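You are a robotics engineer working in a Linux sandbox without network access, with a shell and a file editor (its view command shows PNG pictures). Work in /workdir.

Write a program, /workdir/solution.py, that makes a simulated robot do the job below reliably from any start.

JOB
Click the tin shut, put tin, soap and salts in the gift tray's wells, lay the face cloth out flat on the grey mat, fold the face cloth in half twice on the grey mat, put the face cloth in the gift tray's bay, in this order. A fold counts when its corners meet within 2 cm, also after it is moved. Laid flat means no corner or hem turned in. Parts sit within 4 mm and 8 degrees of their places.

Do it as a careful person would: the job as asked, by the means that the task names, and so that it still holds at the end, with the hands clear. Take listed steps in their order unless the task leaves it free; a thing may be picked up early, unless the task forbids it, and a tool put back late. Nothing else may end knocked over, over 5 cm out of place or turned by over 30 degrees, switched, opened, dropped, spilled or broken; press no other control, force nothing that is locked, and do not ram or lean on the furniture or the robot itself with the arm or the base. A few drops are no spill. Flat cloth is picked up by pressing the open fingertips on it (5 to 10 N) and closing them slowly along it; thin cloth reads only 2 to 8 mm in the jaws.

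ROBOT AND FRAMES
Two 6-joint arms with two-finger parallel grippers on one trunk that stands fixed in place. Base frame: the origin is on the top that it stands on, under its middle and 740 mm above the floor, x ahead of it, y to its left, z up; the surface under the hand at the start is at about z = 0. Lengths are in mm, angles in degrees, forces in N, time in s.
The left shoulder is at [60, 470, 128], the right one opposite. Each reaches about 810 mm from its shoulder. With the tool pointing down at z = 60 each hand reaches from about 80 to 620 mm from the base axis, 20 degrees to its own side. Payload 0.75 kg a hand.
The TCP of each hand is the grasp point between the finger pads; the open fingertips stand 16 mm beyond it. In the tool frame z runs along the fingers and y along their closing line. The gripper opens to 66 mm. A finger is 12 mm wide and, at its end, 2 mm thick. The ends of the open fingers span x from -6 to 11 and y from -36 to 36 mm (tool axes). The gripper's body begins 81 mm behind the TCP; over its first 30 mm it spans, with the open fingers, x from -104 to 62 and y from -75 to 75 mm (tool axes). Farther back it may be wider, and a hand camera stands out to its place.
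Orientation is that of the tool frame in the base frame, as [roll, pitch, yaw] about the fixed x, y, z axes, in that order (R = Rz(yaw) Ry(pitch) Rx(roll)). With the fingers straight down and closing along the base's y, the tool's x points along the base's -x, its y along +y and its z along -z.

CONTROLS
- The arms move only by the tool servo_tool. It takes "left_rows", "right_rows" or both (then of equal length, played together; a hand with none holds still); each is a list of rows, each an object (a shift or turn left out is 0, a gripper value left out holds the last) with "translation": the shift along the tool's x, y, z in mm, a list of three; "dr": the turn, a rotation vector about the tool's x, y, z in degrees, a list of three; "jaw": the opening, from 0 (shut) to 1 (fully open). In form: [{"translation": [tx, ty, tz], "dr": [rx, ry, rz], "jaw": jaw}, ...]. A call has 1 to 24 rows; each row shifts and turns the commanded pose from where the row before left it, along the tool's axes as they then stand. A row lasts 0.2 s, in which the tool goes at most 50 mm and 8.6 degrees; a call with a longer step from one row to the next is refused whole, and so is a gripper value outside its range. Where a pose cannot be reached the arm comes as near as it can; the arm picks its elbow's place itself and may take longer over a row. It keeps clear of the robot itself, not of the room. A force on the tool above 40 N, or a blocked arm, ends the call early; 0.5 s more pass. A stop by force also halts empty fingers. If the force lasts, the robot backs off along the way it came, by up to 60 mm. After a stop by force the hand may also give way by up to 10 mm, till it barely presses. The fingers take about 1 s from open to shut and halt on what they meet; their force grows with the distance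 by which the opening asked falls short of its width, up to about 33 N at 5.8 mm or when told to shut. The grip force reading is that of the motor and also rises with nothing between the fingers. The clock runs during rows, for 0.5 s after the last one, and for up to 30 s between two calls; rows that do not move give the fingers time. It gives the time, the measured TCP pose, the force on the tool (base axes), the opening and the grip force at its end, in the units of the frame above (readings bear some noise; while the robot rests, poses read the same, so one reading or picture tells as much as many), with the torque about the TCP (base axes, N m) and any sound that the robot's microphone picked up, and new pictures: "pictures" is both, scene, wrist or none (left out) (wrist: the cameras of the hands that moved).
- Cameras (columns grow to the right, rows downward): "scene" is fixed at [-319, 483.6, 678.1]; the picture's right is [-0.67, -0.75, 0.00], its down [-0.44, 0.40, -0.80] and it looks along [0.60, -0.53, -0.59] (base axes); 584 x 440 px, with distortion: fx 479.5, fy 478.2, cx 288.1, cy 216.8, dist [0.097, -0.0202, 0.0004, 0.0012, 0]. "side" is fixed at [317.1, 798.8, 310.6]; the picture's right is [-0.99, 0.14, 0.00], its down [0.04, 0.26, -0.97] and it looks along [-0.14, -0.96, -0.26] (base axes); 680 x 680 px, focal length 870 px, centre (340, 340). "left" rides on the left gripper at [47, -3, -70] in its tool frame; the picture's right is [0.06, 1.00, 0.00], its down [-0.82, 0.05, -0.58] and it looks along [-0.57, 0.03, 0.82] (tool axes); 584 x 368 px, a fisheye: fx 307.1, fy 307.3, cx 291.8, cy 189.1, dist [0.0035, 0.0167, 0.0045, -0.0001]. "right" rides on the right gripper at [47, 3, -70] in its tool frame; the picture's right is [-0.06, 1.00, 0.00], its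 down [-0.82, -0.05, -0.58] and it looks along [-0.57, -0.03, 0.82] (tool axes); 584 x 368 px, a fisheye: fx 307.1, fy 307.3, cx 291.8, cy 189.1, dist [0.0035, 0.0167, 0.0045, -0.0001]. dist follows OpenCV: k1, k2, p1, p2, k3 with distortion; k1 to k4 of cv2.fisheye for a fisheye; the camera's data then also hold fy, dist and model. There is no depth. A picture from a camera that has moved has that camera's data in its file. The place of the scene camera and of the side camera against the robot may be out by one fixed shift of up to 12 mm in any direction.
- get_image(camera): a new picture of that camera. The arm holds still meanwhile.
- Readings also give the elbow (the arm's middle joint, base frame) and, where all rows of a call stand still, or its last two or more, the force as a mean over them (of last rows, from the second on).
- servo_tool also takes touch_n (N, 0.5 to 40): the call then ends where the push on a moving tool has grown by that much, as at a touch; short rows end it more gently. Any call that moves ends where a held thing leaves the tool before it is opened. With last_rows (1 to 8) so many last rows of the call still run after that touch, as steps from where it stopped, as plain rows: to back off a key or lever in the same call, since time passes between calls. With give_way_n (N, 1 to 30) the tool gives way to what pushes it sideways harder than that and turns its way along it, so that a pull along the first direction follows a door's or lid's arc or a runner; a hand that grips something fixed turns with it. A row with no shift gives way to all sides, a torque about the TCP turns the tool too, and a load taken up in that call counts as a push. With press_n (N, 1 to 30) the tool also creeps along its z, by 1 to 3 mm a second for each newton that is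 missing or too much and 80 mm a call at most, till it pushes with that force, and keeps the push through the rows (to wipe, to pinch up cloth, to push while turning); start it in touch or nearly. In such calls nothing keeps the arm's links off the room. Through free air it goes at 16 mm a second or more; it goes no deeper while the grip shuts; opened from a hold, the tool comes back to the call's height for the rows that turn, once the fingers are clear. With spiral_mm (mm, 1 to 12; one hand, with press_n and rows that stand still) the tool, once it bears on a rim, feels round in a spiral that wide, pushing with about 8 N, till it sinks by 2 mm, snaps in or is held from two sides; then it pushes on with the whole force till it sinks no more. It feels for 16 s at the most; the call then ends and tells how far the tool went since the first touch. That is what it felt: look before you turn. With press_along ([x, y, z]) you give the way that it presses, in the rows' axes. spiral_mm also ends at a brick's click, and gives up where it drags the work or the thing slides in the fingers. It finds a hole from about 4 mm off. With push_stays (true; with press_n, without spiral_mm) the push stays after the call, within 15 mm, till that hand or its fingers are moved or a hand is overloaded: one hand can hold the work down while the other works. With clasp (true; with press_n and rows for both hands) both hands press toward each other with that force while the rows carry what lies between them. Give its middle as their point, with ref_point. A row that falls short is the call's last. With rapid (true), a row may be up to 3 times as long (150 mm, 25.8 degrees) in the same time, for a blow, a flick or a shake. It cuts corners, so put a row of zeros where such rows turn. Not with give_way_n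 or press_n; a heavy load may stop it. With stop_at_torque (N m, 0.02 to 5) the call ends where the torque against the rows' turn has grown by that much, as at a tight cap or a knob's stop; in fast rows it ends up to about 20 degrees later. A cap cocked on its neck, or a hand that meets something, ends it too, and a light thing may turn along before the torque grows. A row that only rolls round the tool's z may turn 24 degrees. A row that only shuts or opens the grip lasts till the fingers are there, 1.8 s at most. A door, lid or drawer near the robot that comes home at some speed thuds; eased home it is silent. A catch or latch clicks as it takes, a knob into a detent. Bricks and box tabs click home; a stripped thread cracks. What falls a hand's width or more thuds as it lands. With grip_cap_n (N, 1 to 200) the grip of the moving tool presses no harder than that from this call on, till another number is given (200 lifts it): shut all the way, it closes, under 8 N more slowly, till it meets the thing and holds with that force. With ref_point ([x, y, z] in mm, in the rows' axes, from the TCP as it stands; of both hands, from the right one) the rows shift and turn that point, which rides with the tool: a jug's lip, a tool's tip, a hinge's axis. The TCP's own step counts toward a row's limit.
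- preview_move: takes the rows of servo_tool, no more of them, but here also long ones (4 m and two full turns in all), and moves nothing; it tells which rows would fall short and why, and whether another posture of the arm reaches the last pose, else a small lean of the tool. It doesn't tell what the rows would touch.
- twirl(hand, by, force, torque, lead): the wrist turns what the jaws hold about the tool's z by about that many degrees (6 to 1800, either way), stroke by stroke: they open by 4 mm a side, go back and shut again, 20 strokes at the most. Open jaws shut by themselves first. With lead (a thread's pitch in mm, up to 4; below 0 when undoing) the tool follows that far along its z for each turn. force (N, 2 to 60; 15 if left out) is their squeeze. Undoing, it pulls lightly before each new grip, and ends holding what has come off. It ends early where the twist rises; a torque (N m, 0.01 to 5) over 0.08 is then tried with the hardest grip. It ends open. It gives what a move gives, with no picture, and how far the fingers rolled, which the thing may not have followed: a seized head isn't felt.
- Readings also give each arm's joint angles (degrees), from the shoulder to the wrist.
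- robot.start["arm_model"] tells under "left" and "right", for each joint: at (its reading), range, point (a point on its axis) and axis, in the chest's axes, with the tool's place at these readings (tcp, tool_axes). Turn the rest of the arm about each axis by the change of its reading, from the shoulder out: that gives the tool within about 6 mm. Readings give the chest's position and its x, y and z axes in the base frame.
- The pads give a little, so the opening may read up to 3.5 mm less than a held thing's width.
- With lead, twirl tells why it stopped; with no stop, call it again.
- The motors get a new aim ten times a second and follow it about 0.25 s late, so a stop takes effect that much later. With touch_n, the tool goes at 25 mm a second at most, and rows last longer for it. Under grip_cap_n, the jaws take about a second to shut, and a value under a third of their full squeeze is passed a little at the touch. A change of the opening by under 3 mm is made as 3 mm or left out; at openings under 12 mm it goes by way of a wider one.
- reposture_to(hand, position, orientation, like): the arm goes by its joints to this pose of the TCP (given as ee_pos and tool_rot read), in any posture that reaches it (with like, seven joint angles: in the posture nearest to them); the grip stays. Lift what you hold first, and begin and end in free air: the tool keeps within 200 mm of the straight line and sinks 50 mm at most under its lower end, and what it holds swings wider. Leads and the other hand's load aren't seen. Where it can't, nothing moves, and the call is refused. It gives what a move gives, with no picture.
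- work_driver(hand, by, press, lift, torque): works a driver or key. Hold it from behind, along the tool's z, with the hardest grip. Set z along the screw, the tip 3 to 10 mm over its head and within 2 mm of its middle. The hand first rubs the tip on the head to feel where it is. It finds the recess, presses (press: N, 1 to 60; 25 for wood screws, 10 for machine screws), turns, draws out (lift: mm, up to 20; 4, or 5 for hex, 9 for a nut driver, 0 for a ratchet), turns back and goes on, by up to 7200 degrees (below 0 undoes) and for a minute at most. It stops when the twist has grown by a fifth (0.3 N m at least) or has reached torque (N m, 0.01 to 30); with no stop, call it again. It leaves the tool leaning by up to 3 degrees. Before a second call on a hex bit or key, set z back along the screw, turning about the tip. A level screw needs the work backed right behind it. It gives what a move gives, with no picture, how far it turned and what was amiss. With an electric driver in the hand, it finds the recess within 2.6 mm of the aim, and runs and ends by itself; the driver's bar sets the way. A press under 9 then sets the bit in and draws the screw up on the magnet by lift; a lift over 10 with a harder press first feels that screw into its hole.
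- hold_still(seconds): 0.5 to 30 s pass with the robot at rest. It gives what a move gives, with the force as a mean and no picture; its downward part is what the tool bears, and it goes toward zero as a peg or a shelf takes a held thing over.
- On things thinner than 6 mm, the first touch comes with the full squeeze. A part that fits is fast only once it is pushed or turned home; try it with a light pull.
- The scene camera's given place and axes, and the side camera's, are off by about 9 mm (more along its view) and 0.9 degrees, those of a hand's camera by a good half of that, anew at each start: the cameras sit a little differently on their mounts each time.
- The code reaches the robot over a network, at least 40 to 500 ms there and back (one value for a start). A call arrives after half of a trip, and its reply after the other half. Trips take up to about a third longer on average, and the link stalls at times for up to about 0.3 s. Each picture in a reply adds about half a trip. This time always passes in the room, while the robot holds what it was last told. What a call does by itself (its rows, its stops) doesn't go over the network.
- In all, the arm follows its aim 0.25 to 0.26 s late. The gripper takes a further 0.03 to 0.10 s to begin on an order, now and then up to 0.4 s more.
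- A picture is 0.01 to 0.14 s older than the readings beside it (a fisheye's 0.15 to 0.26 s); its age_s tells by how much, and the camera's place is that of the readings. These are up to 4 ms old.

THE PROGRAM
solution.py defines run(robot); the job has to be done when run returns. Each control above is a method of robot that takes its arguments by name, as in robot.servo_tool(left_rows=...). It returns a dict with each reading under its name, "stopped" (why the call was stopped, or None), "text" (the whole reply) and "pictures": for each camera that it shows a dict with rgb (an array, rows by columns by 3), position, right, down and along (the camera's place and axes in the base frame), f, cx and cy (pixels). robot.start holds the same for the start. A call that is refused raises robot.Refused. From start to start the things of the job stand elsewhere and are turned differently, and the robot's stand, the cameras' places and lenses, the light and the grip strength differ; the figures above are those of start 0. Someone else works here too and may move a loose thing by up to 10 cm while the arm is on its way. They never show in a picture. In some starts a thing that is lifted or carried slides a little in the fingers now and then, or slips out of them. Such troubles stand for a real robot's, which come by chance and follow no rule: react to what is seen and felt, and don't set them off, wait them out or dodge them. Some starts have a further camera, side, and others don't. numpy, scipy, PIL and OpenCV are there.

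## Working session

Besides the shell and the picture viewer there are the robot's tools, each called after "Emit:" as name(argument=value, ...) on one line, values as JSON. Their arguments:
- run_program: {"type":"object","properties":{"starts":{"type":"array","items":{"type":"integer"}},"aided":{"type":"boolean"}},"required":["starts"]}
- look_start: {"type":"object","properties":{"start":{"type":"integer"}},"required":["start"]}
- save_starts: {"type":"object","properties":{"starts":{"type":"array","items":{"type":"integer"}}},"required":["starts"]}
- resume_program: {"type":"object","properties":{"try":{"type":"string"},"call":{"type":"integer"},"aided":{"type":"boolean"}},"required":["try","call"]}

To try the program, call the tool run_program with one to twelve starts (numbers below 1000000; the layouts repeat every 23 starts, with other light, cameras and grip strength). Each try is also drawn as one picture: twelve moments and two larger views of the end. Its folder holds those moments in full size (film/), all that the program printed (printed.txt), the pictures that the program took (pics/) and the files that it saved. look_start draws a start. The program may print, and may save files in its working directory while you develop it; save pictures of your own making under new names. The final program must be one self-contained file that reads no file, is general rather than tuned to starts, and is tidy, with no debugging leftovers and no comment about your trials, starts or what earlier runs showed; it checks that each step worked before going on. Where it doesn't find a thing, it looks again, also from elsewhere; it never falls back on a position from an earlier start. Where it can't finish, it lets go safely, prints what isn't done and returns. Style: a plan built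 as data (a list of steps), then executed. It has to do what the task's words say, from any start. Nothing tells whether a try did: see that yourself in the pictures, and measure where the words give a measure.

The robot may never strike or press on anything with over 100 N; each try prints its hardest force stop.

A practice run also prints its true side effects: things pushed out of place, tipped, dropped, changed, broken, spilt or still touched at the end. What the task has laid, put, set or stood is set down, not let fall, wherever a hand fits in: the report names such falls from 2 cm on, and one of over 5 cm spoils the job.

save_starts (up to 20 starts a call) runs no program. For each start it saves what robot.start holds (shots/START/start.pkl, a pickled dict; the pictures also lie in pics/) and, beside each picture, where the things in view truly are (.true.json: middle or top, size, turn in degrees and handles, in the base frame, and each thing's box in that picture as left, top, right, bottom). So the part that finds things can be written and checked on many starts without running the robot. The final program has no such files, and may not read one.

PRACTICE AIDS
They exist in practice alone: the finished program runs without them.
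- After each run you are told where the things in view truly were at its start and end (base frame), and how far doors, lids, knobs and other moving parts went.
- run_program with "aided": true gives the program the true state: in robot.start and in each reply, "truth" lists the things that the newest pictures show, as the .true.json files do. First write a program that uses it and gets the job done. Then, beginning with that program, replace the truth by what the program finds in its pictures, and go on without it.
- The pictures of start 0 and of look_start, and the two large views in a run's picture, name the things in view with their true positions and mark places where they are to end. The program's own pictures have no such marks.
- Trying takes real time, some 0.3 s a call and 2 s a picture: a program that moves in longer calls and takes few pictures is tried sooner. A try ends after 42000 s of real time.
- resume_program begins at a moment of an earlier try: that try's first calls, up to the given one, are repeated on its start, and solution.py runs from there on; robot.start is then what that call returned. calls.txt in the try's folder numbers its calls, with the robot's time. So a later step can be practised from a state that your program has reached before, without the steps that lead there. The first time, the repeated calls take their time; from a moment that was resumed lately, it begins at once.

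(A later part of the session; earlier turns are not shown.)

```bash
cd /workdir; cat src/c_edges.py src/d_world.py
```

```text
# ---------------------------------------------------------------- known shapes in pictures

def line_edge(start, end, spacing):
    """Points along a line, each with the normal to its right: rows of x, y, nx, ny."""
    start, end = np.asarray(start, float), np.asarray(end, float)
    count = max(2, round(norm(end - start) / spacing))
    points = start + (end - start) * ((np.arange(count) + 0.5) / count)[:, None]
    return np.c_[points, np.tile(-across(unit(end - start)), (count, 1))]


def box_corners(centre, size):
    return np.asarray(centre, float) + np.array([[-1, -1], [1, -1], [1, 1], [-1, 1]]) * np.asarray(size) / 2


def box_edge(centre, size, spacing):
    corners = box_corners(centre, size)
    return np.vstack([line_edge(a, b, spacing)[1:-1] for a, b in zip(corners, np.roll(corners, -1, 0))])


def ring_edge(centre, radius, spacing):
    angles = np.linspace(0, 2 * np.pi, round(2 * np.pi * radius / spacing), endpoint=False)
    normals = np.c_[np.cos(angles), np.sin(angles)]
    return np.c_[np.asarray(centre) + radius * normals, normals]


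def brightness(rgb):
    return 100 * np.log(rgb[..., :2].astype(np.float32).mean(2) + 15)


def warmth(rgb):
    rgb = rgb.astype(np.float32)
    return 300 * (rgb[..., 0] - rgb[..., 2]) / (rgb.sum(2) + 20)


def robot_mask(rgb):
    """The robot's dark parts in a picture."""
    smooth = cv2.GaussianBlur(rgb, (0, 0), 1.2).astype(np.float32)
    top = smooth.max(2)
    dark = (top < 0.4 * np.percentile(top, 90)) & (smooth[..., 0] - smooth[..., 2] < 6 + 0.22 * top)
    return cv2.morphologyEx(dark.astype(np.uint8), cv2.MORPH_OPEN, np.ones((7, 7), np.uint8)) > 0


def clear_mask(rgb, margin=4, surely=False):
    """Where a picture shows the scene, clear of the robot and of the picture's border."""
    clear = np.pad(~robot_mask(rgb) | surely, 1)
    return ndimage.binary_erosion(clear, np.ones((3, 3)), margin)[1:-1, 1:-1]


def pinkness(rgb):
    """About 0.4 on the face cloth, 0 on grey and below 0 on wood; made up for where red is overexposed."""
    red, green, blue = np.moveaxis(np.log(cv2.GaussianBlur(rgb.astype(np.float32), (0, 0), 0.8) + 8), -1, 0)
    overexposed = np.clip((np.exp(red) - 246) / 12, 0, 1)
    return np.minimum(red - 2 * green + blue, 1.5 * (red - blue)) * (1 + 2 * overexposed)


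def cloth_mask(rgb):
    """The face cloth's pixels."""
    pink = (pinkness(rgb) > 0.18) & (rgb[..., 0] > 0.3 * np.percentile(rgb[..., 0], 90))
    return ndimage.binary_opening(pink, np.ones((2, 2)))


def cover(camera, points):
    """The pixels that the convex solid of these points covers."""
    hull = cv2.convexHull(np.round(8 * camera.pixels(points)).astype(np.int32))
    return cv2.fillConvexPoly(np.zeros(camera.rgb.shape[:2], np.uint8), hull, 1, shift=3) > 0


def box_mask(camera, place, size, height, margin):
    """The pixels that a box standing at `place` covers."""
    corners = box_corners((0, 0), np.asarray(size) + 2 * margin)
    rim = np.vstack([line_edge(a, b, 10) for a, b in zip(corners, np.roll(corners, -1, 0))])
    mask = np.zeros(camera.rgb.shape[:2], np.uint8)
    for z in (0, height):
        cv2.fillPoly(mask, [np.round(camera.pixels(carry(place, raised(rim, z)))).astype(np.int32)], 1)
    return mask > 0


def sample(image, pixels, order=1):
    return ndimage.map_coordinates(image, [pixels[..., 1], pixels[..., 0]], order=order)


def feel_edges(signal, clear, pixels, normals, reach):
    """For each pixel the steepest rise of the signal along its normal: the place and a weight."""
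    steps = np.arange(-reach - 1, reach + 1.01, 0.5)
    line = pixels[:, None] + steps[None, :, None] * normals[:, None]
    values = np.mean([sample(signal, line + side * across(normals)[:, None]) for side in (-1.5, 0, 1.5)], 0)
    rise = (values[:, 2:] - values[:, :-2]) * sample(clear.astype(np.uint8), line, 0)[:, 1:-1]
    best, index = rise[:, 1:-1].argmax(1) + 1, np.arange(len(pixels))
    before, peak, after = (rise[index, best + k] for k in (-1, 0, 1))
    good = (peak >= np.maximum(before, after)) & (peak > 1.2) & (before * after > 0)
    offset = steps[best + 1] + 0.25 * np.clip((before - after) / (before - 2 * peak + after - 1e-9), -1, 1)
    return pixels + offset[:, None] * normals, good * np.clip(peak / 6, 0, 1)


def picture_normals(project, points, normals, tangents):
    """Pixels of edge points and the edges' normals in the picture."""
    pixels = project(points)
    sideways = across(unit(project(points + 0.3 * tangents) - pixels))
    return pixels, sideways * np.sign(((project(points + 0.3 * normals) - pixels) * sideways).sum(1))[:, None]


class Fit:
    """A shape's frame in camera axes, with how sure it is and how much of the shape agreed."""

    def __init__(self, local, information, agreed, share):
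        self.local, self.information, self.agreed, self.share = local, information, agreed, share


class Edges:
    """Points on a thing's edges in its own frame; a picture's signal rises along their normals."""

    def __init__(self, points, normals, tangents, signal):
        self.points, self.normals, self.tangents, self.signal = points, normals, tangents, signal

    def fit(self, camera, place, reach=12, clear=None, flat=False):
        """Refine the thing's frame `place` against the picture: freely, or `flat` along the table."""
        signal = cv2.GaussianBlur(self.signal(camera.rgb), (0, 0), 0.7)
        clear = clear_mask(camera.rgb) if clear is None else clear
        first, step = inverse(camera.place) @ place, np.zeros(6)
        slack = np.array([15, 15, 15, 3, 3, 3]) * reach / 12

        def local(step):
            return first @ flat_frame(step[0], step[1], step[5]) if flat else nudge(step) @ first

        def project(points, step):
            return camera.project(carry(local(step), points))

        for span in [span for span in (24, 12, 12, 8, 5, 3, 2, 2) if span <= reach]:
            pixels, normals = picture_normals(lambda p: project(p, step), self.points, self.normals, self.tangents)
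            found, weights = feel_edges(signal, clear, pixels, normals, span)
            solved = least_squares(
                lambda s: np.r_[weights * ((project(self.points, s) - found) * normals).sum(1), s / slack],
                step, loss="cauchy", f_scale=span / 5, max_nfev=15)
            step = solved.x
        misses = np.abs(((project(self.points, step) - found) * normals).sum(1))
        agreed = int(((weights > 0.25) & (misses < 0.7)).sum())
        in_view = sample(clear.astype(np.uint8), pixels, 0).sum()
        return Fit(local(step), solved.jac[:-6].T @ solved.jac[:-6], agreed, agreed / max(in_view, 1))


def finger_edges(gap):
    """The outlines of both fingers' ends, in the tool frame."""
    points, normals, tangents = [], [], []
    for side in (-1, 1):
        for start, end, normal, shares in (
                ((-1.75, 0, 15.2), (-8.6, 0, -25), (-1, 0, 0), np.linspace(0.12, 1, 12)),
                ((-1.75, 0, 15.2), (8.6, 0, 15.2), (0, 0, 1), np.linspace(0.2, 0.8, 7)),
                ((8.8, -0.5, 15.2), (18.9, 10.4, -25), (1, 0, 0), np.linspace(0.12, 1, 12))):
            start, end = ((np.array(point) + [0, gap / 2, 0]) * [1, side, 1] for point in (start, end))
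            points += list(start + (end - start) * shares[:, None])
            normals += [normal] * len(shares)
            tangents += [unit(end - start)] * len(shares)
    return Edges(np.array(points), np.array(normals, float), np.array(tangents),
                 lambda rgb: rgb.max(2).astype(np.float32))


class Outline(Edges):
    """The edges of a flat thing that lies on the table, at height z."""

    def __init__(self, edges, z, signal, period):
        super().__init__(raised(edges, z), raised(edges[:, 2:], 0), raised(across(edges[:, 2:]), 0), signal)
        self.edges, self.z, self.period = edges, z, period

    def search(self, camera, clear, count=3):
        """The likeliest frames of the thing on the table, from a plan view of the picture."""
        plan = PlanView((250, 0), (900, 1200), 3.0)
        clear = plan.draw(camera, clear.astype(np.float32), self.z) > 0.99
        signal = plan.draw(camera, cv2.GaussianBlur(self.signal(camera.rgb), (0, 0), 0.9), self.z)
        slope = np.stack([cv2.Sobel(signal, cv2.CV_32F, *order) / 8 for order in ((1, 0), (0, 1))], -1)
        slope *= (ndimage.binary_erosion(clear) / np.maximum(norm(slope), 8))[..., None]
        rises = [cv2.GaussianBlur(cv2.dilate(np.maximum(slope @ heading(30 * k).astype(np.float32), 0) ** 3,
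                                             np.ones((3, 3))), (0, 0), 1.0) for k in range(12)]
        rises = np.pad([rise - cv2.GaussianBlur(rise, (0, 0), 8) for rise in rises], ((0, 0), (90, 90), (90, 90)))
        rows, columns = clear.shape
        found = []
        for yaw in np.arange(0, self.period, 3.0):
            spin = turn([0, 0, yaw])[:2, :2]
            cells = np.round(self.edges[::2, :2] @ spin.T / plan.cell).astype(int) + 90
            normals = self.edges[::2, 2:] @ spin.T
            bins = np.round(np.degrees(np.arctan2(normals[:, 1], normals[:, 0])) / 30).astype(int) % 12
            score = sum(rises[k, y:y + rows:2, x:x + columns:2] for k, (x, y) in zip(bins, cells))
            row, column = np.unravel_index(score.argmax(), score.shape)
            found.append((score.max(), *plan.point((2 * column, 2 * row)), yaw))
        chosen = []
        for _, x, y, yaw in sorted(found, reverse=True):
            if all(abs(wrap(yaw - other[2], self.period)) > 12 for other in chosen):
                chosen.append((x, y, yaw))
        return [flat_frame(*best) for best in chosen[:count]]

    def find(self, camera, clear):
        """The best fit anywhere in the picture."""
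        return max((self.fit(camera, place, 12, clear) for place in self.search(camera, clear)),
                   key=lambda fit: fit.agreed)

    def trusts(self, fit, part=0.3):
        """Whether the edges in view agree, and are at least that part of the whole outline."""
        return fit.share > 0.62 and fit.agreed > part * len(self.edges)


class PlanView:
    """A grid on the table: columns run along the base's x, rows along its y."""

    def __init__(self, centre, size, cell):
        self.cell = cell
        self.corner = np.asarray(centre[:2], float) - np.asarray(size) / 2
        columns, rows = (np.arange(round(length / cell)) for length in size)
        self.grid = self.point(np.stack(np.meshgrid(columns, rows), -1))

    def point(self, cells):
        return self.corner + np.asarray(cells, float) * self.cell

    def cells(self, points):
        return (np.asarray(points, float)[..., :2] - self.corner) / self.cell

    def draw(self, camera, image, z):
        pixels = camera.pixels(raised(self.grid, z)).astype(np.float32)
        return cv2.remap(image, pixels[..., 0], pixels[..., 1], cv2.INTER_LINEAR)


TRAY_SIZE, TRAY_TOP, BAY_FLOOR = (220, 300), 24.0, 6.0
BAY_CENTRE, BAY_SIZE = (0, -41), (208, 206)
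TIN_WELL, SOAP_WELL, SALTS_WELL = (-67, 106), (7, 106), (76, 106)
MAT_SIZE = (380, 360)

TRAY = Outline(np.vstack([box_edge(BAY_CENTRE, BAY_SIZE, 5), box_edge((0, 0), TRAY_SIZE, 8) * [1, 1, -1, -1],
                          ring_edge(TIN_WELL, 26, 4), box_edge(SOAP_WELL, (43, 63), 4),
                          ring_edge(SALTS_WELL, 13.2, 4)]), TRAY_TOP, brightness, 360)
MAT = Outline(box_edge((0, 0), MAT_SIZE, 6), 0.0, warmth, 180)


# ---------------------------------------------------------------- looking and calibrating

HAND_POINTS = np.array([[x, y, z] for x, y, z in (
    (3, -36, 12), (3, 36, 12), (3, -50, -45), (3, 50, -45), (25, -75, -85), (25, 75, -85), (-25, -75, -85),
    (-25, 75, -85), (62, 0, -85), (-104, -25, -95), (-104, 25, -95), (-104, 0, -140), (0, 0, -140), (0, 0, -200))])


def room_for_hand(pose, bases):
    """How far a hand at this pose stays from the mast and the arms' bases."""
    points = carry(tool_frame(pose), HAND_POINTS)
    mast = norm(points[:, :2] + np.outer(np.maximum(points[:, 2] - 80, 0), [0.3, 0]))
    room = (mast - np.where(points[:, 2] < 95, 50, 25)).min()
    for base in bases:
        room = min(room, (norm(points[:, :2] - base) - np.where(points[:, 2] < 25, 112, 65)).min())
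    return room


class Sighting:
    """A shape seen by a hand's camera, with the arm's readings at that moment."""

    def __init__(self, arm, thing, fit, play):
        self.arm, self.thing, self.local = arm, thing, fit.local
        self.joints, self.read = arm.joints, arm.read
        spread = 0.36 * np.linalg.inv(fit.information + np.diag([1e-3] * 3 + [1e-2] * 3))
        spread += np.diag(np.repeat(play, 3) ** 2)
        self.whiten = np.linalg.cholesky(np.linalg.inv(spread)).T


class World:
    """Where tray and mat are, and the arms' calibration against them."""

    def __init__(self, rig):
        self.rig = rig
        self.arms = (rig.left, rig.right)
        self.places = {}
        self.sightings = []

    @property
    def tray(self):
        return self.places[TRAY]

    @property
    def mat(self):
        return self.places[MAT]

    def can_stand(self, arm, pose, room=15):
        return room_for_hand(pose, [other.base for other in self.arms]) > room and arm.reaches(pose)

    def rest_pose(self, arm):
        """Out of the other arm's way, high over the table."""
        point = arm.base + [210, -0.1 * arm.base[1]]
        return stance(point, 220, arm.outward(point))

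    def park(self, arm, **options):
        rest = self.rest_pose(arm)
        if norm(arm.goal[:3] - rest[:3]) > 5:
            self.travel(arm, rest, **options)

    def travel(self, arm, pose, height=110, speed=220, **options):
        """Go to a pose by way of a safe height."""
        path = [pose]
        if norm(pose[:2] - arm.goal[:2]) > 30:
            if pose[2] < height:
                path.insert(0, shifted(pose, up=height - pose[2]))
            if arm.goal[2] < height:
                path.insert(0, shifted(arm.goal, up=height - arm.goal[2]))
        return self.rig.go(arm, *path, speed=speed, **options)

    def vantage(self, arm, target, distance, twist=0.0, tilt=-15.0):
        """A pose near the wished one whose camera has `target` in the clear part of its view."""
        wishes = sorted(((abs(more) / 30 + abs(lean) / 8 + (1 - near) * 14, more, lean, near)
                         for more in range(-150, 151, 30) for lean in (-16, -8, 0, 8, 16, 32, 48)
                         for near in (1.0, 0.9, 0.8)))
        for _, more, lean, near in wishes:
            yaw = arm.outward(target) + twist + more
            pose = stance((0, 0), 0, yaw, heading(yaw) * (tilt + lean))
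            tool = tool_frame(pose)
            sight = tool[:3, :3] @ np.array([-0.5, 0, 0.866])
            pose[:3] += raised(target, 0) - sight * distance * near - carry(tool, arm.mount[:3, 3])
            if pose[2] > 100 and abs(tilt + lean) < 40 and self.can_stand(arm, pose, 40):
                return pose
        return None

    def camera(self, arm):
        """The arm's newest picture, placed by the calibration."""
        camera = Camera(self.rig.reply["pictures"][arm.side])
        camera.place = arm.true_tool() @ arm.mount
        return camera

    def look(self, arm, target, distance, twist=0.0, tilt=-15.0):
        """A picture of the target by that arm's camera, or None if it cannot get there."""
        pose = self.vantage(arm, target, distance, twist, tilt)
        if pose is None:
            return None
        other = self.arms[arm is self.arms[0]]
        if norm(other.goal[:2] - pose[:2]) < 330:
            self.park(other)
        self.travel(arm, pose, rest=2, jaw=FULL_GAP, pictures="wrist")
        return self.camera(arm)

    def clear_for(self, thing, camera):
        """The pixels in which nothing known hides the thing's edges."""
        clear = clear_mask(camera.rgb) & ~ndimage.binary_dilation(cloth_mask(camera.rgb), iterations=4)
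        if thing is MAT and TRAY in self.places:
            clear &= ~box_mask(camera, self.tray, TRAY_SIZE, TRAY_TOP, 15)
        return clear

    def level(self, place):
        return flat_frame(place[0, 3], place[1, 3], bearing(place[:, 0]))

    def discover(self, arm, thing, spots, part):
        """Search the table for a thing, from one spot after another."""
        for spot, twist in spots:
            for _ in range(2):
                camera = self.look(arm, spot, 430, twist, -28)
                if camera is None:
                    break
                fit = thing.find(camera, self.clear_for(thing, camera))
                if thing.trusts(fit, part):
                    self.places[thing] = self.level(camera.place @ fit.local)
                    self.note(arm, thing, fit)
                    return True
                if not thing.trusts(fit, 0.2):
                    break
                spot = (camera.place @ fit.local)[:2, 3]
        return False

    def note(self, arm, thing, fit):
        self.sightings.append(Sighting(arm, thing, fit, (0.1, 0.05) if thing is None else (0.7, 0.15)))
        self.adjust()

    def sight(self, arm, thing, camera):
        """Add the picture's view of a thing that is already known to the calibration."""
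        clear = self.clear_for(thing, camera)
        fit = max((thing.fit(camera, self.places[thing], reach, clear) for reach in (8, 24)),
                  key=lambda fit: fit.agreed)
        if thing.trusts(fit, 0.25) and norm((camera.place @ fit.local - self.places[thing])[:3, 3]) < 45:
            self.note(arm, thing, fit)
            return True
        return False

    def follow_tray(self, camera, hidden=False, search=False):
        """Update the tray's place from a picture; False if the picture does not bear it out."""
        clear = clear_mask(camera.rgb) & ~ndimage.binary_dilation(cloth_mask(camera.rgb) | hidden, iterations=4)
        fits = [TRAY.fit(camera, self.tray, reach, clear, True) for reach in (8, 24)]
        if search and max(fit.share for fit in fits) < 0.5:
            fits += [TRAY.fit(camera, place, 12, clear, True) for place in TRAY.search(camera, clear)]
        for fit in sorted(fits, key=lambda fit: -fit.agreed * fit.share):
            place = self.level(camera.place @ fit.local)
            share, agreed = (0.3, 25) if norm((place - self.tray)[:2, 3]) < 8 else (0.5, 70)
            print("   tray", fit.agreed, "%.2f" % fit.share, (inverse(self.tray) @ place)[:2, 3])  # DEBUG
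            if fit.share > share and fit.agreed > agreed:
                self.places[TRAY] = place
                return True
        return False

    def sight_fingers(self, arm, camera):
        """Tie the camera to the fingertips that it sees."""
        fit = finger_edges(arm.gap).fit(camera, camera.place @ inverse(arm.mount), 8, np.ones(camera.rgb.shape[:2]))
        if fit.share > 0.8:
            self.note(arm, None, fit)

    def adjust(self):
        """Fit joint offsets, camera mounts and the things' places to all sightings."""
        things = list(self.places)
        priors = np.tile([1.0, 0.7, 0.7, 2.5, 2.5, 2.5, 5, 5, 5, 0.5, 0.5, 0.5], 2)

        def unpack(values):
            arms = {arm: (part[:6], arm.given_mount @ nudge(part[6:]))
                    for arm, part in zip(self.arms, values[:24].reshape(2, 12))}
            places = {thing: self.places[thing] @ flat_frame(*part)
                      for thing, part in zip(things, values[24:].reshape(-1, 3))}
            return arms, places

        def misses(values):
            arms, places = unpack(values)
            rows = [values[:24] / priors]
            for seen in self.sightings:
                offsets, mount = arms[seen.arm]
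                expected = inverse(mount)
                if seen.thing is not None:
                    expected = expected @ inverse(seen.arm.correction(seen.joints, offsets) @ seen.read)
                    expected = expected @ places[seen.thing]
                miss = expected @ inverse(seen.local)
                rows.append(seen.whiten @ np.r_[miss[:3, 3], turn_of(miss[:3, :3])])
            return np.concatenate(rows)

        mounts = [inverse(arm.given_mount) @ arm.mount for arm in self.arms]
        values = [np.r_[arm.offsets, mount[:3, 3], turn_of(mount[:3, :3])] for arm, mount in zip(self.arms, mounts)]
        solved = least_squares(misses, np.concatenate(values + [np.zeros(3 * len(things))]),
                               loss="soft_l1", f_scale=2.0, max_nfev=12, ftol=1e-3)
        arms, self.places = unpack(solved.x)
        for arm, (offsets, mount) in arms.items():
            before = arm.pose()
            arm.offsets, arm.mount = offsets, mount
            arm.goal = arm.goal + arm.pose() - before
        print("   adjust", len(self.sightings), "chi %.2f" % np.abs(solved.fun).mean(), np.abs(solved.fun).max().round(1), solved.x[:24], self.tray[:2, 3])  # DEBUG

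    def survey(self):
        """Find tray and mat, and calibrate each arm on several views of them."""
        left, right = self.arms
        self.rig.move({arm: [self.rest_pose(arm)] for arm in self.arms}, speed=220, jaw=FULL_GAP)
        if not self.discover(left, TRAY, [((260, 170), 90), ((260, 20), 150), ((200, 280), -150), ((400, 170), 150),
                                          ((150, 120), 150)], 0.45):
            raise Trouble("the gift tray was not found")
        for distance, twist, tilt in ((350, 150, -25), (260, 60, -5), (240, -30, 0), (330, -130, -15)):
            camera = self.look(left, self.tray[:2, 3], distance, twist, tilt)
            if camera is not None and self.sight(left, TRAY, camera) and tilt >= -5:
                camera.place = left.true_tool() @ left.mount
                self.sight_fingers(left, camera)
        if not self.discover(right, MAT, [((190, -170), -150), ((190, -170), 150), ((300, -250), -150),
                                          ((250, -50), -150), ((250, -350), 150)], 0.5):
            raise Trouble("the grey mat was not found")
        between = (self.tray[:2, 3] + self.mat[:2, 3]) / 2
        for arm, target, distance, twist, tilt in (
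                (right, self.mat[:2, 3], 370, -60, -20), (right, between, 350, 0, 10),
                (right, self.mat[:2, 3], 400, 60, -20), (right, self.mat[:2, 3], 310, 150, -5),
                (left, between, 380, -150, -35), (left, self.mat[:2, 3], 370, 0, 12)):
            camera = self.look(arm, target, distance, twist, tilt)
            for thing in (MAT, TRAY) if camera is not None else ():
                self.sight(arm, thing, camera)
                camera.place = arm.true_tool() @ arm.mount
            if camera is not None and arm is right and tilt >= -5:
                self.sight_fingers(arm, camera)
```

```bash
cd /workdir; cat src/e_cloth_view.py dev/x.py dev/e10.py; cat dev/logwrap.py dev/build.sh dev/mkcal.py; head -c 600 dev/cals.py; tail -30 dev/cals.py | cut -c1-200
```

```text
# ---------------------------------------------------------------- the cloth in pictures

CLOTH_HEIGHT = 3.0


def fit_line(points):
    """A point on the best line, its direction (first point to last) and the points' scatter."""
    middle = points.mean(0)
    _, spread, axes = np.linalg.svd(points - middle, full_matrices=False)
    return middle, axes[0] * np.sign(axes[0] @ (points[-1] - points[0])), spread[1] / math.sqrt(len(points))


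def meeting(point_a, way_a, point_b, way_b):
    return point_a + way_a * ((point_b - point_a) @ across(way_b)) / (way_a @ across(way_b) + 1e-9)


class Corner:
    """A corner of the cloth's outline; `flaw` is small for a true corner that lies flat."""

    def __init__(self, point, inward, angle, flaw):
        self.point, self.inward, self.angle, self.flaw = point, inward, angle, flaw

    def inside(self, depth):
        return self.point + depth * heading(self.inward)


class ClothView:
    """The cloth's outline on the table, anticlockwise in steps of 2 mm, from one picture."""

    STEP = 2.0

    def __init__(self, camera, z=CLOTH_HEIGHT):
        self.camera = camera
        self.outline, self.open = np.zeros((0, 2)), np.zeros(0, bool)
        labels, count = ndimage.label(cloth_mask(camera.rgb))
        patches = []
        for label in np.flatnonzero(np.bincount(labels.ravel())[1:] > 300) + 1:
            middle = camera.on_plane(np.argwhere(labels == label).mean(0)[::-1], z)
            if -120 < middle[0] < 620 and abs(middle[1]) < 750:
                patches.append(labels == label)
        self.mask = ndimage.binary_fill_holes(max(patches, key=np.sum)) if patches else None
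        if patches:
            self.trace(z)

    def trace(self, z):
        fine = cv2.resize(cv2.GaussianBlur(self.mask.astype(np.float32), (0, 0), 0.6), None, fx=3, fy=3)
        contours, _ = cv2.findContours((fine > 0.5).astype(np.uint8), cv2.RETR_EXTERNAL, cv2.CHAIN_APPROX_NONE)
        pixels = ndimage.gaussian_filter1d((max(contours, key=len)[:, 0] - 1) / 3, 2, axis=0, mode="wrap")
        points = self.camera.on_plane(pixels, z)[:, :2]
        free = sample(clear_mask(self.camera.rgb, 3).astype(np.uint8), pixels, 0) > 0
        if cv2.contourArea(points.astype(np.float32), True) < 0:
            points, free = points[::-1], free[::-1]
        along = np.r_[0, np.cumsum(np.minimum(norm(np.diff(points, axis=0)), 10))]
        marks = np.arange(0, along[-1], self.STEP)
        self.outline = np.stack([np.interp(marks, along, values) for values in points.T], -1)
        self.open = np.interp(marks, along, free) > 0.99

    @property
    def whole(self):
        return len(self.open) > 0 and self.open.mean() > 0.99

    @property
    def area(self):
        return cv2.contourArea(self.outline.astype(np.float32)) if len(self.outline) else 0.0

    @property
    def middle(self):
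        moments = cv2.moments(self.outline.astype(np.float32))
        return np.array([moments["m10"], moments["m01"]]) / moments["m00"]

    def corners(self, leg=34):
        """The outline's sharp corners, the best first."""
        count, far, near = len(self.outline), round(leg / self.STEP), 3
        if count < 4 * far:
            return []
        before, after = (unit(np.roll(self.outline, shift, 0) - self.outline) for shift in (7, -7))
        bend = np.where((across(after) * before).sum(1) > 0, (before * after).sum(1), -1)
        found = []
        for index in np.flatnonzero((bend > -0.62) & (bend == ndimage.maximum_filter1d(bend, 13, mode="wrap"))):
            legs = [(index + way * np.arange(near, far + 1)) % count for way in (-1, 1)]
            if not self.open[(index + np.arange(-10, 11)) % count].all():
                continue
            legs = [leg[np.logical_and.accumulate(self.open[leg])] for leg in legs]
            (point_a, way_a, scatter_a), (point_b, way_b, scatter_b) = (fit_line(self.outline[leg]) for leg in legs)
            point = meeting(point_a, way_a, point_b, way_b)
            angle = math.degrees(math.acos(np.clip(way_a @ way_b, -1, 1)))
            flaw = abs(angle - 90) / 10 + scatter_a + scatter_b + norm(self.outline - point).min() / 2
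            found.append(Corner(point, bearing(way_a + way_b), angle, flaw))
        return sorted(found, key=lambda corner: corner.flaw)

def leaning(arm,pose,way=None):
    for more in range(0,60,3):
        p=pose.copy(); p[4:]+=heading(arm.outward(pose) if way is None else way)*more
        if arm.reaches(p): return p
    print('! unreachable',arm.side,pose); return pose
def grip_pose(arm,p,yaw,z=0,lean=0,period=360):
    """lean only across the closing line"""
    yaw=arm.facing(p,yaw,period); d=heading(yaw); d=d*np.sign(d@heading(arm.outward(p)))
    return leaning(arm,stance(p,z,yaw,d*lean),bearing(d))
def pinch(W,grips,gap=60,force=6,steps=5,shift=None,pictures='wrist'):
    """grips {arm: pose at contact}"""
    rig=W.rig
    for a,g in grips.items(): W.travel(a,leaning(a,shifted(g,up=40)),jaw=gap,height=80,rest=0)
    rig.move({a:[shifted(g,up=16)] for a,g in grips.items()},speed=80,rest=0)
    rig.move({a:[shifted(g,up=8)] for a,g in grips.items()},speed=60,rest=0)
    jaws=[gap]*7+list(np.linspace(gap,0,steps+1)[1:])+[0]
    rig.stay(list(grips),len(jaws),jaw=jaws,press_n=force,pictures=pictures)
    for a,g in grips.items(): print('   pinch',a.side,a.gap,'off',a.pose()-g)
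    return all(a.gap>1 for a in grips)
def nearest(v,p):
    cs=v.corners(); print('   corners',[(c.point.round(),round(c.inward),round(c.angle),round(float(c.flaw),1)) for c in cs],'area',round(v.area),v.whole)
    c=min(cs,key=lambda c:norm(c.point-p[:2])); print('   chosen off by',c.point-p[:2]); return c
def high_look(W,arm,p,twist=150,dist=400,tilt=-15):
    cam=W.look(arm,p,dist,twist,tilt); return ClothView(cam)
def begin(robot):
    s,rig,W,L,R=quick(robot)
    off=np.r_[W.mat[:2,3]-np.array(truth(robot.start,'grey mat')['top'][:2]),0]
    rig.move({arm:[W.rest_pose(arm)] for arm in W.arms},speed=220,jaw=FULL_GAP)
    return s,rig,W,L,R,off
def both(rig,way,**kw): return rig.move({a:[w[a] for w in way] for a in way[0]},**kw)
def square(C,k):
    a,b=unit(C[(k+1)%4,:2]-C[k,:2]),unit(C[k-1,:2]-C[k,:2]); return Corner(C[k,:2],bearing(a+b),90,0)
def sides(C): return np.r_[norm(C-np.roll(C,1,0)),norm(C[0]-C[2]),norm(C[1]-C[3])].round().astype(int).tolist()
def opened(rig): return truth(rig.robot._last,'face cloth')['lies_open']
def edge_grip(arm,c,side,a=36,b=15):
    """side=+1: the held hem runs from the corner along inward+45"""
    hem=heading(c.inward+45*side); deep=heading(c.inward-45*side)
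    return grip_pose(arm,c.point+hem*b+deep*a,bearing(hem))

def rub(W,starts,paths,gap=0,force=4,speed=100,z=8):
    """press the fingertips on the cloth and slide them: starts {arm:pose}, paths {arm:[poses]}"""
    rig=W.rig
    for a,g in starts.items(): W.travel(a,leaning(a,shifted(g,up=40)),jaw=gap,height=80,rest=0)
    rig.move({a:[shifted(g,up=z+6)] for a,g in starts.items()},speed=80,rest=0)
    rig.move({a:[shifted(g,up=z)] for a,g in starts.items()},speed=60,rest=0)
    pts={a:np.array([starts[a]]+list(paths[a])) for a in starts}
    length=max(norm(np.diff(p[:,:2],axis=0)).sum() for p in pts.values()); n=int(np.clip(length/(0.2*speed),3,17))
    tr={a:[None]*6+[shifted(np.array([np.interp(u,np.linspace(0,1,len(p)),col) for col in p.T]),up=z) for u in np.r_[np.arange(1,n+1)/n,1]] for a,p in pts.items()}
    ok=rig.play(tr,press_n=force,pictures='wrist')
    for a in starts: print('   rub',a.side,'off',a.pose()-pts[a][-1],a.force)
    rig.move({a:[leaning(a,shifted(a.goal,up=45))] for a in starts},speed=120,rest=0)
    return ok
def drag_in(robot,rig,W,R,off,Q=(270,-40.),wide=True,force=4,inward=-95):
    C=np.array(truth(robot.start,'face cloth')['own_corners'])+off
    c=nearest(high_look(W,R,C[2,:2]*.7+.3*C[:,:2].mean(0),150,330),C[2])
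    d=36 if wide else 20; a=grip_pose(R,c.inside(d),c.inward,period=180)
    e=stance(np.array(Q)+heading(inward)*d,0,a[3]+wrap(inward-c.inward))
    rub(W,{R:a},{R:[e]},gap=40*wide,force=force)
    return np.array(Q)
def flatten(robot,rig,W,L,R,off,C,sep=244,mode=0,a=45):
    vw=high_look(W,R,C[:,:2].mean(0)+[0,20],150,450); C=cl(rig,'scene','dragged')+off; c2=nearest(vw,C[2]); c3=nearest(vw,C[3])
    print('! seen',round(norm(c2.point-C[2,:2])),round(c2.flaw,1),round(norm(c3.point-C[3,:2])),round(c3.flaw,1),opened(rig))
    if norm(c2.point-C[2,:2])>15: c2=Corner(C[2,:2],-95,90,0)
    if norm(c3.point-C[3,:2])>15: return print('! corner not seen')
    if not pinch(W,{R:edge_grip(R,c3,1,a),L:edge_grip(L,c2,-1,a)},steps=3): return print('! fail pinch',L.gap,R.gap)
    m=W.mat[:2,3]; yl=max(m[1]+108,-55); xn=m[0]+178-280; ym=yl-140
    def pair(x,z,t=0,s=sep,roll=8): return {L:leaning(L,stance((x,ym+s/2),z,-90,(-t,-roll)),-90),R:leaning(R,stance((x,ym-s/2),z,90,(-t,roll)),90)}
    x1=xn+a+30; l=250-a; t=[0,20,0,20][mode]
    both(rig,[{L:shifted(L.goal,up=20),R:shifted(R.goal,up=20)},pair(300,170,0,sep-15),pair(x1+l+90,240)],speed=140,rest=1); print('! gaps',L.gap,R.gap)
    both(rig,[pair(x1+dx,z,t*k) for dx,z,k in ((l+50,200,0),(l-20,140,.3),(110,75,.6),(50,42,1),(-6,34,1))],speed=120,rest=1,pictures='wrist'); cl(rig,'side','laid'); print('  ',L.pose(),R.pose())
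    us=np.linspace(0,1,5)[1:]
    if mode in(0,3):
        both(rig,[pair(x1,18,t),pair(x1+4,10)],speed=60,rest=0,pictures='wrist')
        rig.play({h:[None]*5+[pair(x1+4-32*u,10)[h] for u in us] for h in (L,R)},jaw=[0]*5+list(64*us),press_n=4,pictures='wrist')
    else:
        rig.play({h:[pair(x1-6-20*u,34,t)[h] for u in np.r_[us,1]] for h in (L,R)},jaw=list(44*us),pictures='wrist')
    rig.move({h:[leaning(h,shifted(h.goal,up=50))] for h in (L,R)},rest=0)
    C=cl(rig,'side','released')+off; print('! flat',mode,sides(C),C[2:,2].astype(int),opened(rig))
    def tips(x): return {L:leaning(L,stance((x,yl-18),0,-90,(-10,-8)),-70),R:leaning(R,stance((x,yl-262),0,90,(-10,8)),90)}
    def at(arm,p): return leaning(arm,stance(p,0,-90 if arm is L else 90,(-10,-8 if arm is L else 8)),-70 if arm is L else 90)
    if min(sides(C)[:4])<273:
        e=tips(xn+262+90); rub(W,{L:at(L,square(C,1).inside(25)),R:at(R,square(C,0).inside(25))},{h:[e[h]] for h in e})
        C=cl(rig,'side','forth')+off; print('! forth',sides(C),C[2:,2].astype(int),opened(rig))
        e=tips(xn+18); rub(W,{L:at(L,square(C,2).inside(25)),R:at(R,square(C,3).inside(25))},{h:[e[h]] for h in e})
        C=cl(rig,'side','back')+off; print('! back',sides(C),opened(rig))
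    return C
def midfold(rig,W,L,R,off,C,way=1,lean=35,force=6,b=15,top=175,bias=0):
    fwd=unit(C[0,:2]+C[1,:2]-C[2,:2]-C[3,:2]); lf=across(fwd)
    ml,mr=(C[1,:2]+C[2,:2])/2+fwd*bias,(C[0,:2]+C[3,:2])/2+fwd*bias
    if not pinch(W,{L:grip_pose(L,ml-lf*b,bearing(-lf),lean=8),R:grip_pose(R,mr+lf*b,bearing(lf),lean=8)},gap=64,force=force,steps=3): return print('! fail fold pinch')
    g={h:h.goal.copy() for h in (L,R)}; d=fwd*way
    def pair(x,z,t=0):
        out={}
        for h in (L,R):
            p=shifted(g[h],d*x); p[2]=z; p[4:]-=d*t; out[h]=leaning(h,p,bearing(-lf if h is L else lf))
        return out
    both(rig,[pair(0,30),pair(-20,100),pair(-70,top)],speed=100,rest=1); cl(rig,'side','lifted'); print('! gaps',L.gap,R.gap)
    both(rig,[pair(-60,125),pair(-25,90,lean*.3),pair(15,52,lean*.6),pair(50,26,lean),pair(65,18,lean)],speed=90,rest=1); cl(rig,'side','down')
    rig.stay([L,R],3,jaw=22)
    both(rig,[pair(65+45,18+35,lean),pair(65+50,100,lean/2)],speed=90,rest=0)
    C=cl(rig,'side','folded')+off; print('! fold',way,lean,'meet',(C[2]-C[1]).round().astype(int),(C[3]-C[0]).round().astype(int),'top',truth(rig.robot._last,'face cloth')['top_z'])
    return C

def run(robot):
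    s,rig,W,L,R,off=begin(robot); v=[1,2,10,11,12,16,5,6,14,0,3,7].index(s)
    C=np.array(truth(robot.start,'face cloth')['own_corners'])+off
    Q=drag_in(robot,rig,W,R,off,Q=(260,-40),wide=v%3>0,force=[3,5][v//6],inward=[-95,-95,-80][v%3])
    if Q is None: return
    C=flatten(robot,rig,W,L,R,off,C+np.r_[Q-C[2,:2],0],mode=v%4)
    if C is None: return
    way=[1,-1][v//2%2]
    C=midfold(rig,W,L,R,off,C,way=way,lean=[35,20,45][v%3])
    if C is None: return
    W.park(L)
    fwd=across(unit(C[0,:2]+C[3,:2]-C[1,:2]-C[2,:2])); lf=across(fwd)
    mid=C[:,:2].mean(0)+fwd*way*68
    vw=high_look(W,R,mid,150,380)
    if not pinch(W,{R:grip_pose(R,mid+fwd*way*[0,20][v%2],bearing(fwd),z=6,period=180)},gap=64,force=[6,10][v//4%2],steps=3): return print('! fail fold2 pinch')
    print('! f2 gap',R.gap); g=R.goal.copy()
    def at(y,z,t=0):
        p=shifted(g,lf*y); p[2]=z; p[4:]-=lf*t; return leaning(R,p)
    rig.go(R,at(0,40),at(0,110),at(-20,175),speed=100,rest=1); cl(rig,'side','lifted2')
    rig.go(R,at(-10,125),at(25,90,10),at(65,55,20),at(100,32,35),at(115,24,35),speed=90,rest=1); cl(rig,'side','down2')
    rig.stay([R],3,jaw=34); rig.go(R,at(160,60,35),at(165,110,15),speed=90,rest=0)
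    vw=high_look(W,R,mid+lf*60,150,330)
    C=cl(rig,'side','folded2')+off; print('! fold2',(C-C[0]).round().astype(int)[1:].tolist(),'top',truth(rig.robot._last,'face cloth')['top_z'])


import pickle as _pickle, time as _time
np.set_printoptions(suppress=True, linewidth=200, precision=1)
class _Log:
    def __init__(s, robot):
        s._r = robot; s.start = robot.start; s.Refused = robot.Refused; s.n = 0
        s.f = open('log.pkl', 'wb'); s.t0 = _time.time(); s.note(dict(name='start', kw={}, out=robot.start))
    def note(s, rec):
        _pickle.dump(rec, s.f); s.f.flush()
    def __getattr__(s, name):
        def call(**kw):
            out = getattr(s._r, name)(**kw); s.n += 1; s._last = out
            s.note(dict(name=name, kw=kw, out=out, wall=_time.time() - s.t0))
            if name != 'preview_move' and 'time_s' in out:
                line = '#%d t%.1f w%.0f' % (s.n, out['time_s'], _time.time() - s.t0)
                for h in ('left', 'right'):
                    if h + '_rows' in kw:
                        line += ' %s %s F%s g%.1f/%.0f' % (h[0].upper(), np.array(out[h + '_ee_pos']), np.array(out[h + '_ft_force']).round(0), out[h + '_finger_gap'], out[h + '_grasp_force'])
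                extra = [l for l in out['text'].split('\n') if l and not l.startswith(('time_s', 'left_', 'right_', 'chest', 'left joints', 'right joints'))]
                print(line, list(out.get('pictures') or {}) or '', ' | '.join(extra)[:260], flush=True)
            else:
                print('#%d' % s.n, name, kw.get('camera', ''), flush=True)
            return out
        return call
def truth(reply, name):
    return next((t for t in reply.get('truth', []) if t['name'] == name), None)
_run = run
def run(robot):
    import sys, traceback
    real = sys.stdout; sys.stdout = open('trace.txt', 'w', buffering=1); log = _Log(robot)
    try:
        return _run(log)
    except BaseException:
        traceback.print_exc(file=sys.stdout); raise
    finally:
        sys.stdout.close(); sys.stdout = real
        print('wall %.0f s' % (_time.time() - log.t0), '|', ' / '.join(l.strip() for l in open('trace.txt') if l.startswith('!'))[:1500])
#!/bin/bash
# usage: build.sh [experiment file]   (with logging wrapper)
cd /workdir
if [ -n "$1" ]; then cat src/[a-y]_*.py dev/cals.py "$@" dev/logwrap.py > solution.py; else cat src/[a-z]_*.py dev/logwrap.py > solution.py; fi
python3 -c "import ast;ast.parse(open('solution.py').read())"
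exec(open('/workdir/dev/lib.py').read())
out={}
for p in sorted(glob.glob('/workdir/runs/*_start*')):
    try: cal=read_cal(p)
    except Exception: continue
    s=int(p.split('start')[1])
    with open(p+'/log.pkl','rb') as f: st=pickle.load(f)['out']
    out[s]=(tuple(round(float(v),1) for v in st['pictures']['scene']['position']),cal)
json.dump(out,open('/workdir/dev/cals.json','w'))
keys={s:tuple(round(float(v),1) for v in pickle.load(open(f'/workdir/shots/{s}/start.pkl','rb'))['pictures']['scene']['position']) for s in range(20)}
open('/workdir/dev/cals.py','w').write('\nKEYS='+repr(keys)+'\nCALS='+repr(out)+'''
def quick(robot):
    rig=Rig(robot); W=World(rig); key=np.array(robot.start['pictures']['scene']['position'])
    s=min(KEYS,key=lambda s:norm(key-KEYS[s]))
    if s not in CALS: W.survey()
    else:
        cal=CALS[s][1]
        for arm in W.arms:
            o,m=cal[arm.side[0].upper()]; arm.offsets=np.array(o); arm.mount=np.array(m); arm.goal=arm.pose()
        W.places={TRAY:np.array(cal['tray']),MAT:np.array(cal['mat'])}
    L,R=W.arms
    print('CAL',dict(L=(L.offsets.tolist(),L.mount.tolist()),R=(R.offsets.tolist(),R.mount.tolist()),tray=W.tray.tolist(),mat=W.mat.tolist()))
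    return s,rig,W,L,R
def cl(rig,cam='side',tag=''):
    cams=[c for c in cam.split(',') if c in rig.robot.start['pictures']] or ['scene']
    for c in cams: o=rig.robot.get_image(camera=c)
    t=truth(o,'face cloth')
    if t:
        print('   cloth',tag,np.array(t['own_corners']).astype(int).tolist(),t['lies_open'],t['top_z']); return np.array(t['own_corners'])
''')
print(sorted(out))

KEYS={0: (-319.0, 483.6, 678.1), 1: (-288.0, -849.2, 1051.0), 2: (-234.0, -729.6, 652.3), 3: (-241.9, -686.0, 851.5), 4: (-314.9, -649.2, 853.2), 5: (-382.0, 434.5, 632.9), 6: (-305.4, 316.1, 856.5), 7: (-295.0, -1318.8, 1330.3), 8: (150.8, 647.8, 885.3), 9: (-207.4, -1016.2, 1090.2), 10: (-198.3, -553.0, 865.1), 11: (-416.7, -666.2, 710.1), 12: (-26.1, -771.9, 874.4), 13: (-342.5, -523.5, 870.2), 14: (-206.9, -632.3, 767.6), 15: (-398.8, -1001.6, 769.3), 16: (-228.7, 602.3, 647.7), 17: (383.3, -686.2, 906.8), 18: (-292.0, -669.0, 720.2), 19: (-289.7, -576.3, 904.8)}
CALS={1: ((-288.0, -849.2
KEYS={0: (-319.0, 483.6, 678.1), 1: (-288.0, -849.2, 1051.0), 2: (-234.0, -729.6, 652.3), 3: (-241.9, -686.0, 851.5), 4: (-314.9, -649.2, 853.2), 5: (-382.0, 434.5, 632.9), 6: (-305.4, 316.1, 856.5), 
CALS={1: ((-288.0, -849.2, 1051.0), {'L': ([1.1062300914941703, 0.5009167367152502, -0.3376150648286717, -2.2371906468555203, 1.3458117989813325, 0.7244745560945313], [[0.06756664509925517, -0.8118936
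def quick(robot):
    rig=Rig(robot); W=World(rig); key=np.array(robot.start['pictures']['scene']['position'])
    s=min(KEYS,key=lambda s:norm(key-KEYS[s]))
    if s not in CALS: W.survey()
    else:
        cal=CALS[s][1]
        for arm in W.arms:
            o,m=cal[arm.side[0].upper()]; arm.offsets=np.array(o); arm.mount=np.array(m); arm.goal=arm.pose()
        W.places={TRAY:np.array(cal['tray']),MAT:np.array(cal['mat'])}
    L,R=W.arms
    print('CAL',dict(L=(L.offsets.tolist(),L.mount.tolist()),R=(R.offsets.tolist(),R.mount.tolist()),tray=W.tray.tolist(),mat=W.mat.tolist()))
    return s,rig,W,L,R
def cl(rig,cam='side',tag=''):
    cams=[c for c in cam.split(',') if c in rig.robot.start['pictures']] or ['scene']
    for c in cams: o=rig.robot.get_image(camera=c)
    t=truth(o,'face cloth')
    if t:
        print('   cloth',tag,np.array(t['own_corners']).astype(int).tolist(),t['lies_open'],t['top_z']); return np.array(t['own_corners'])
```

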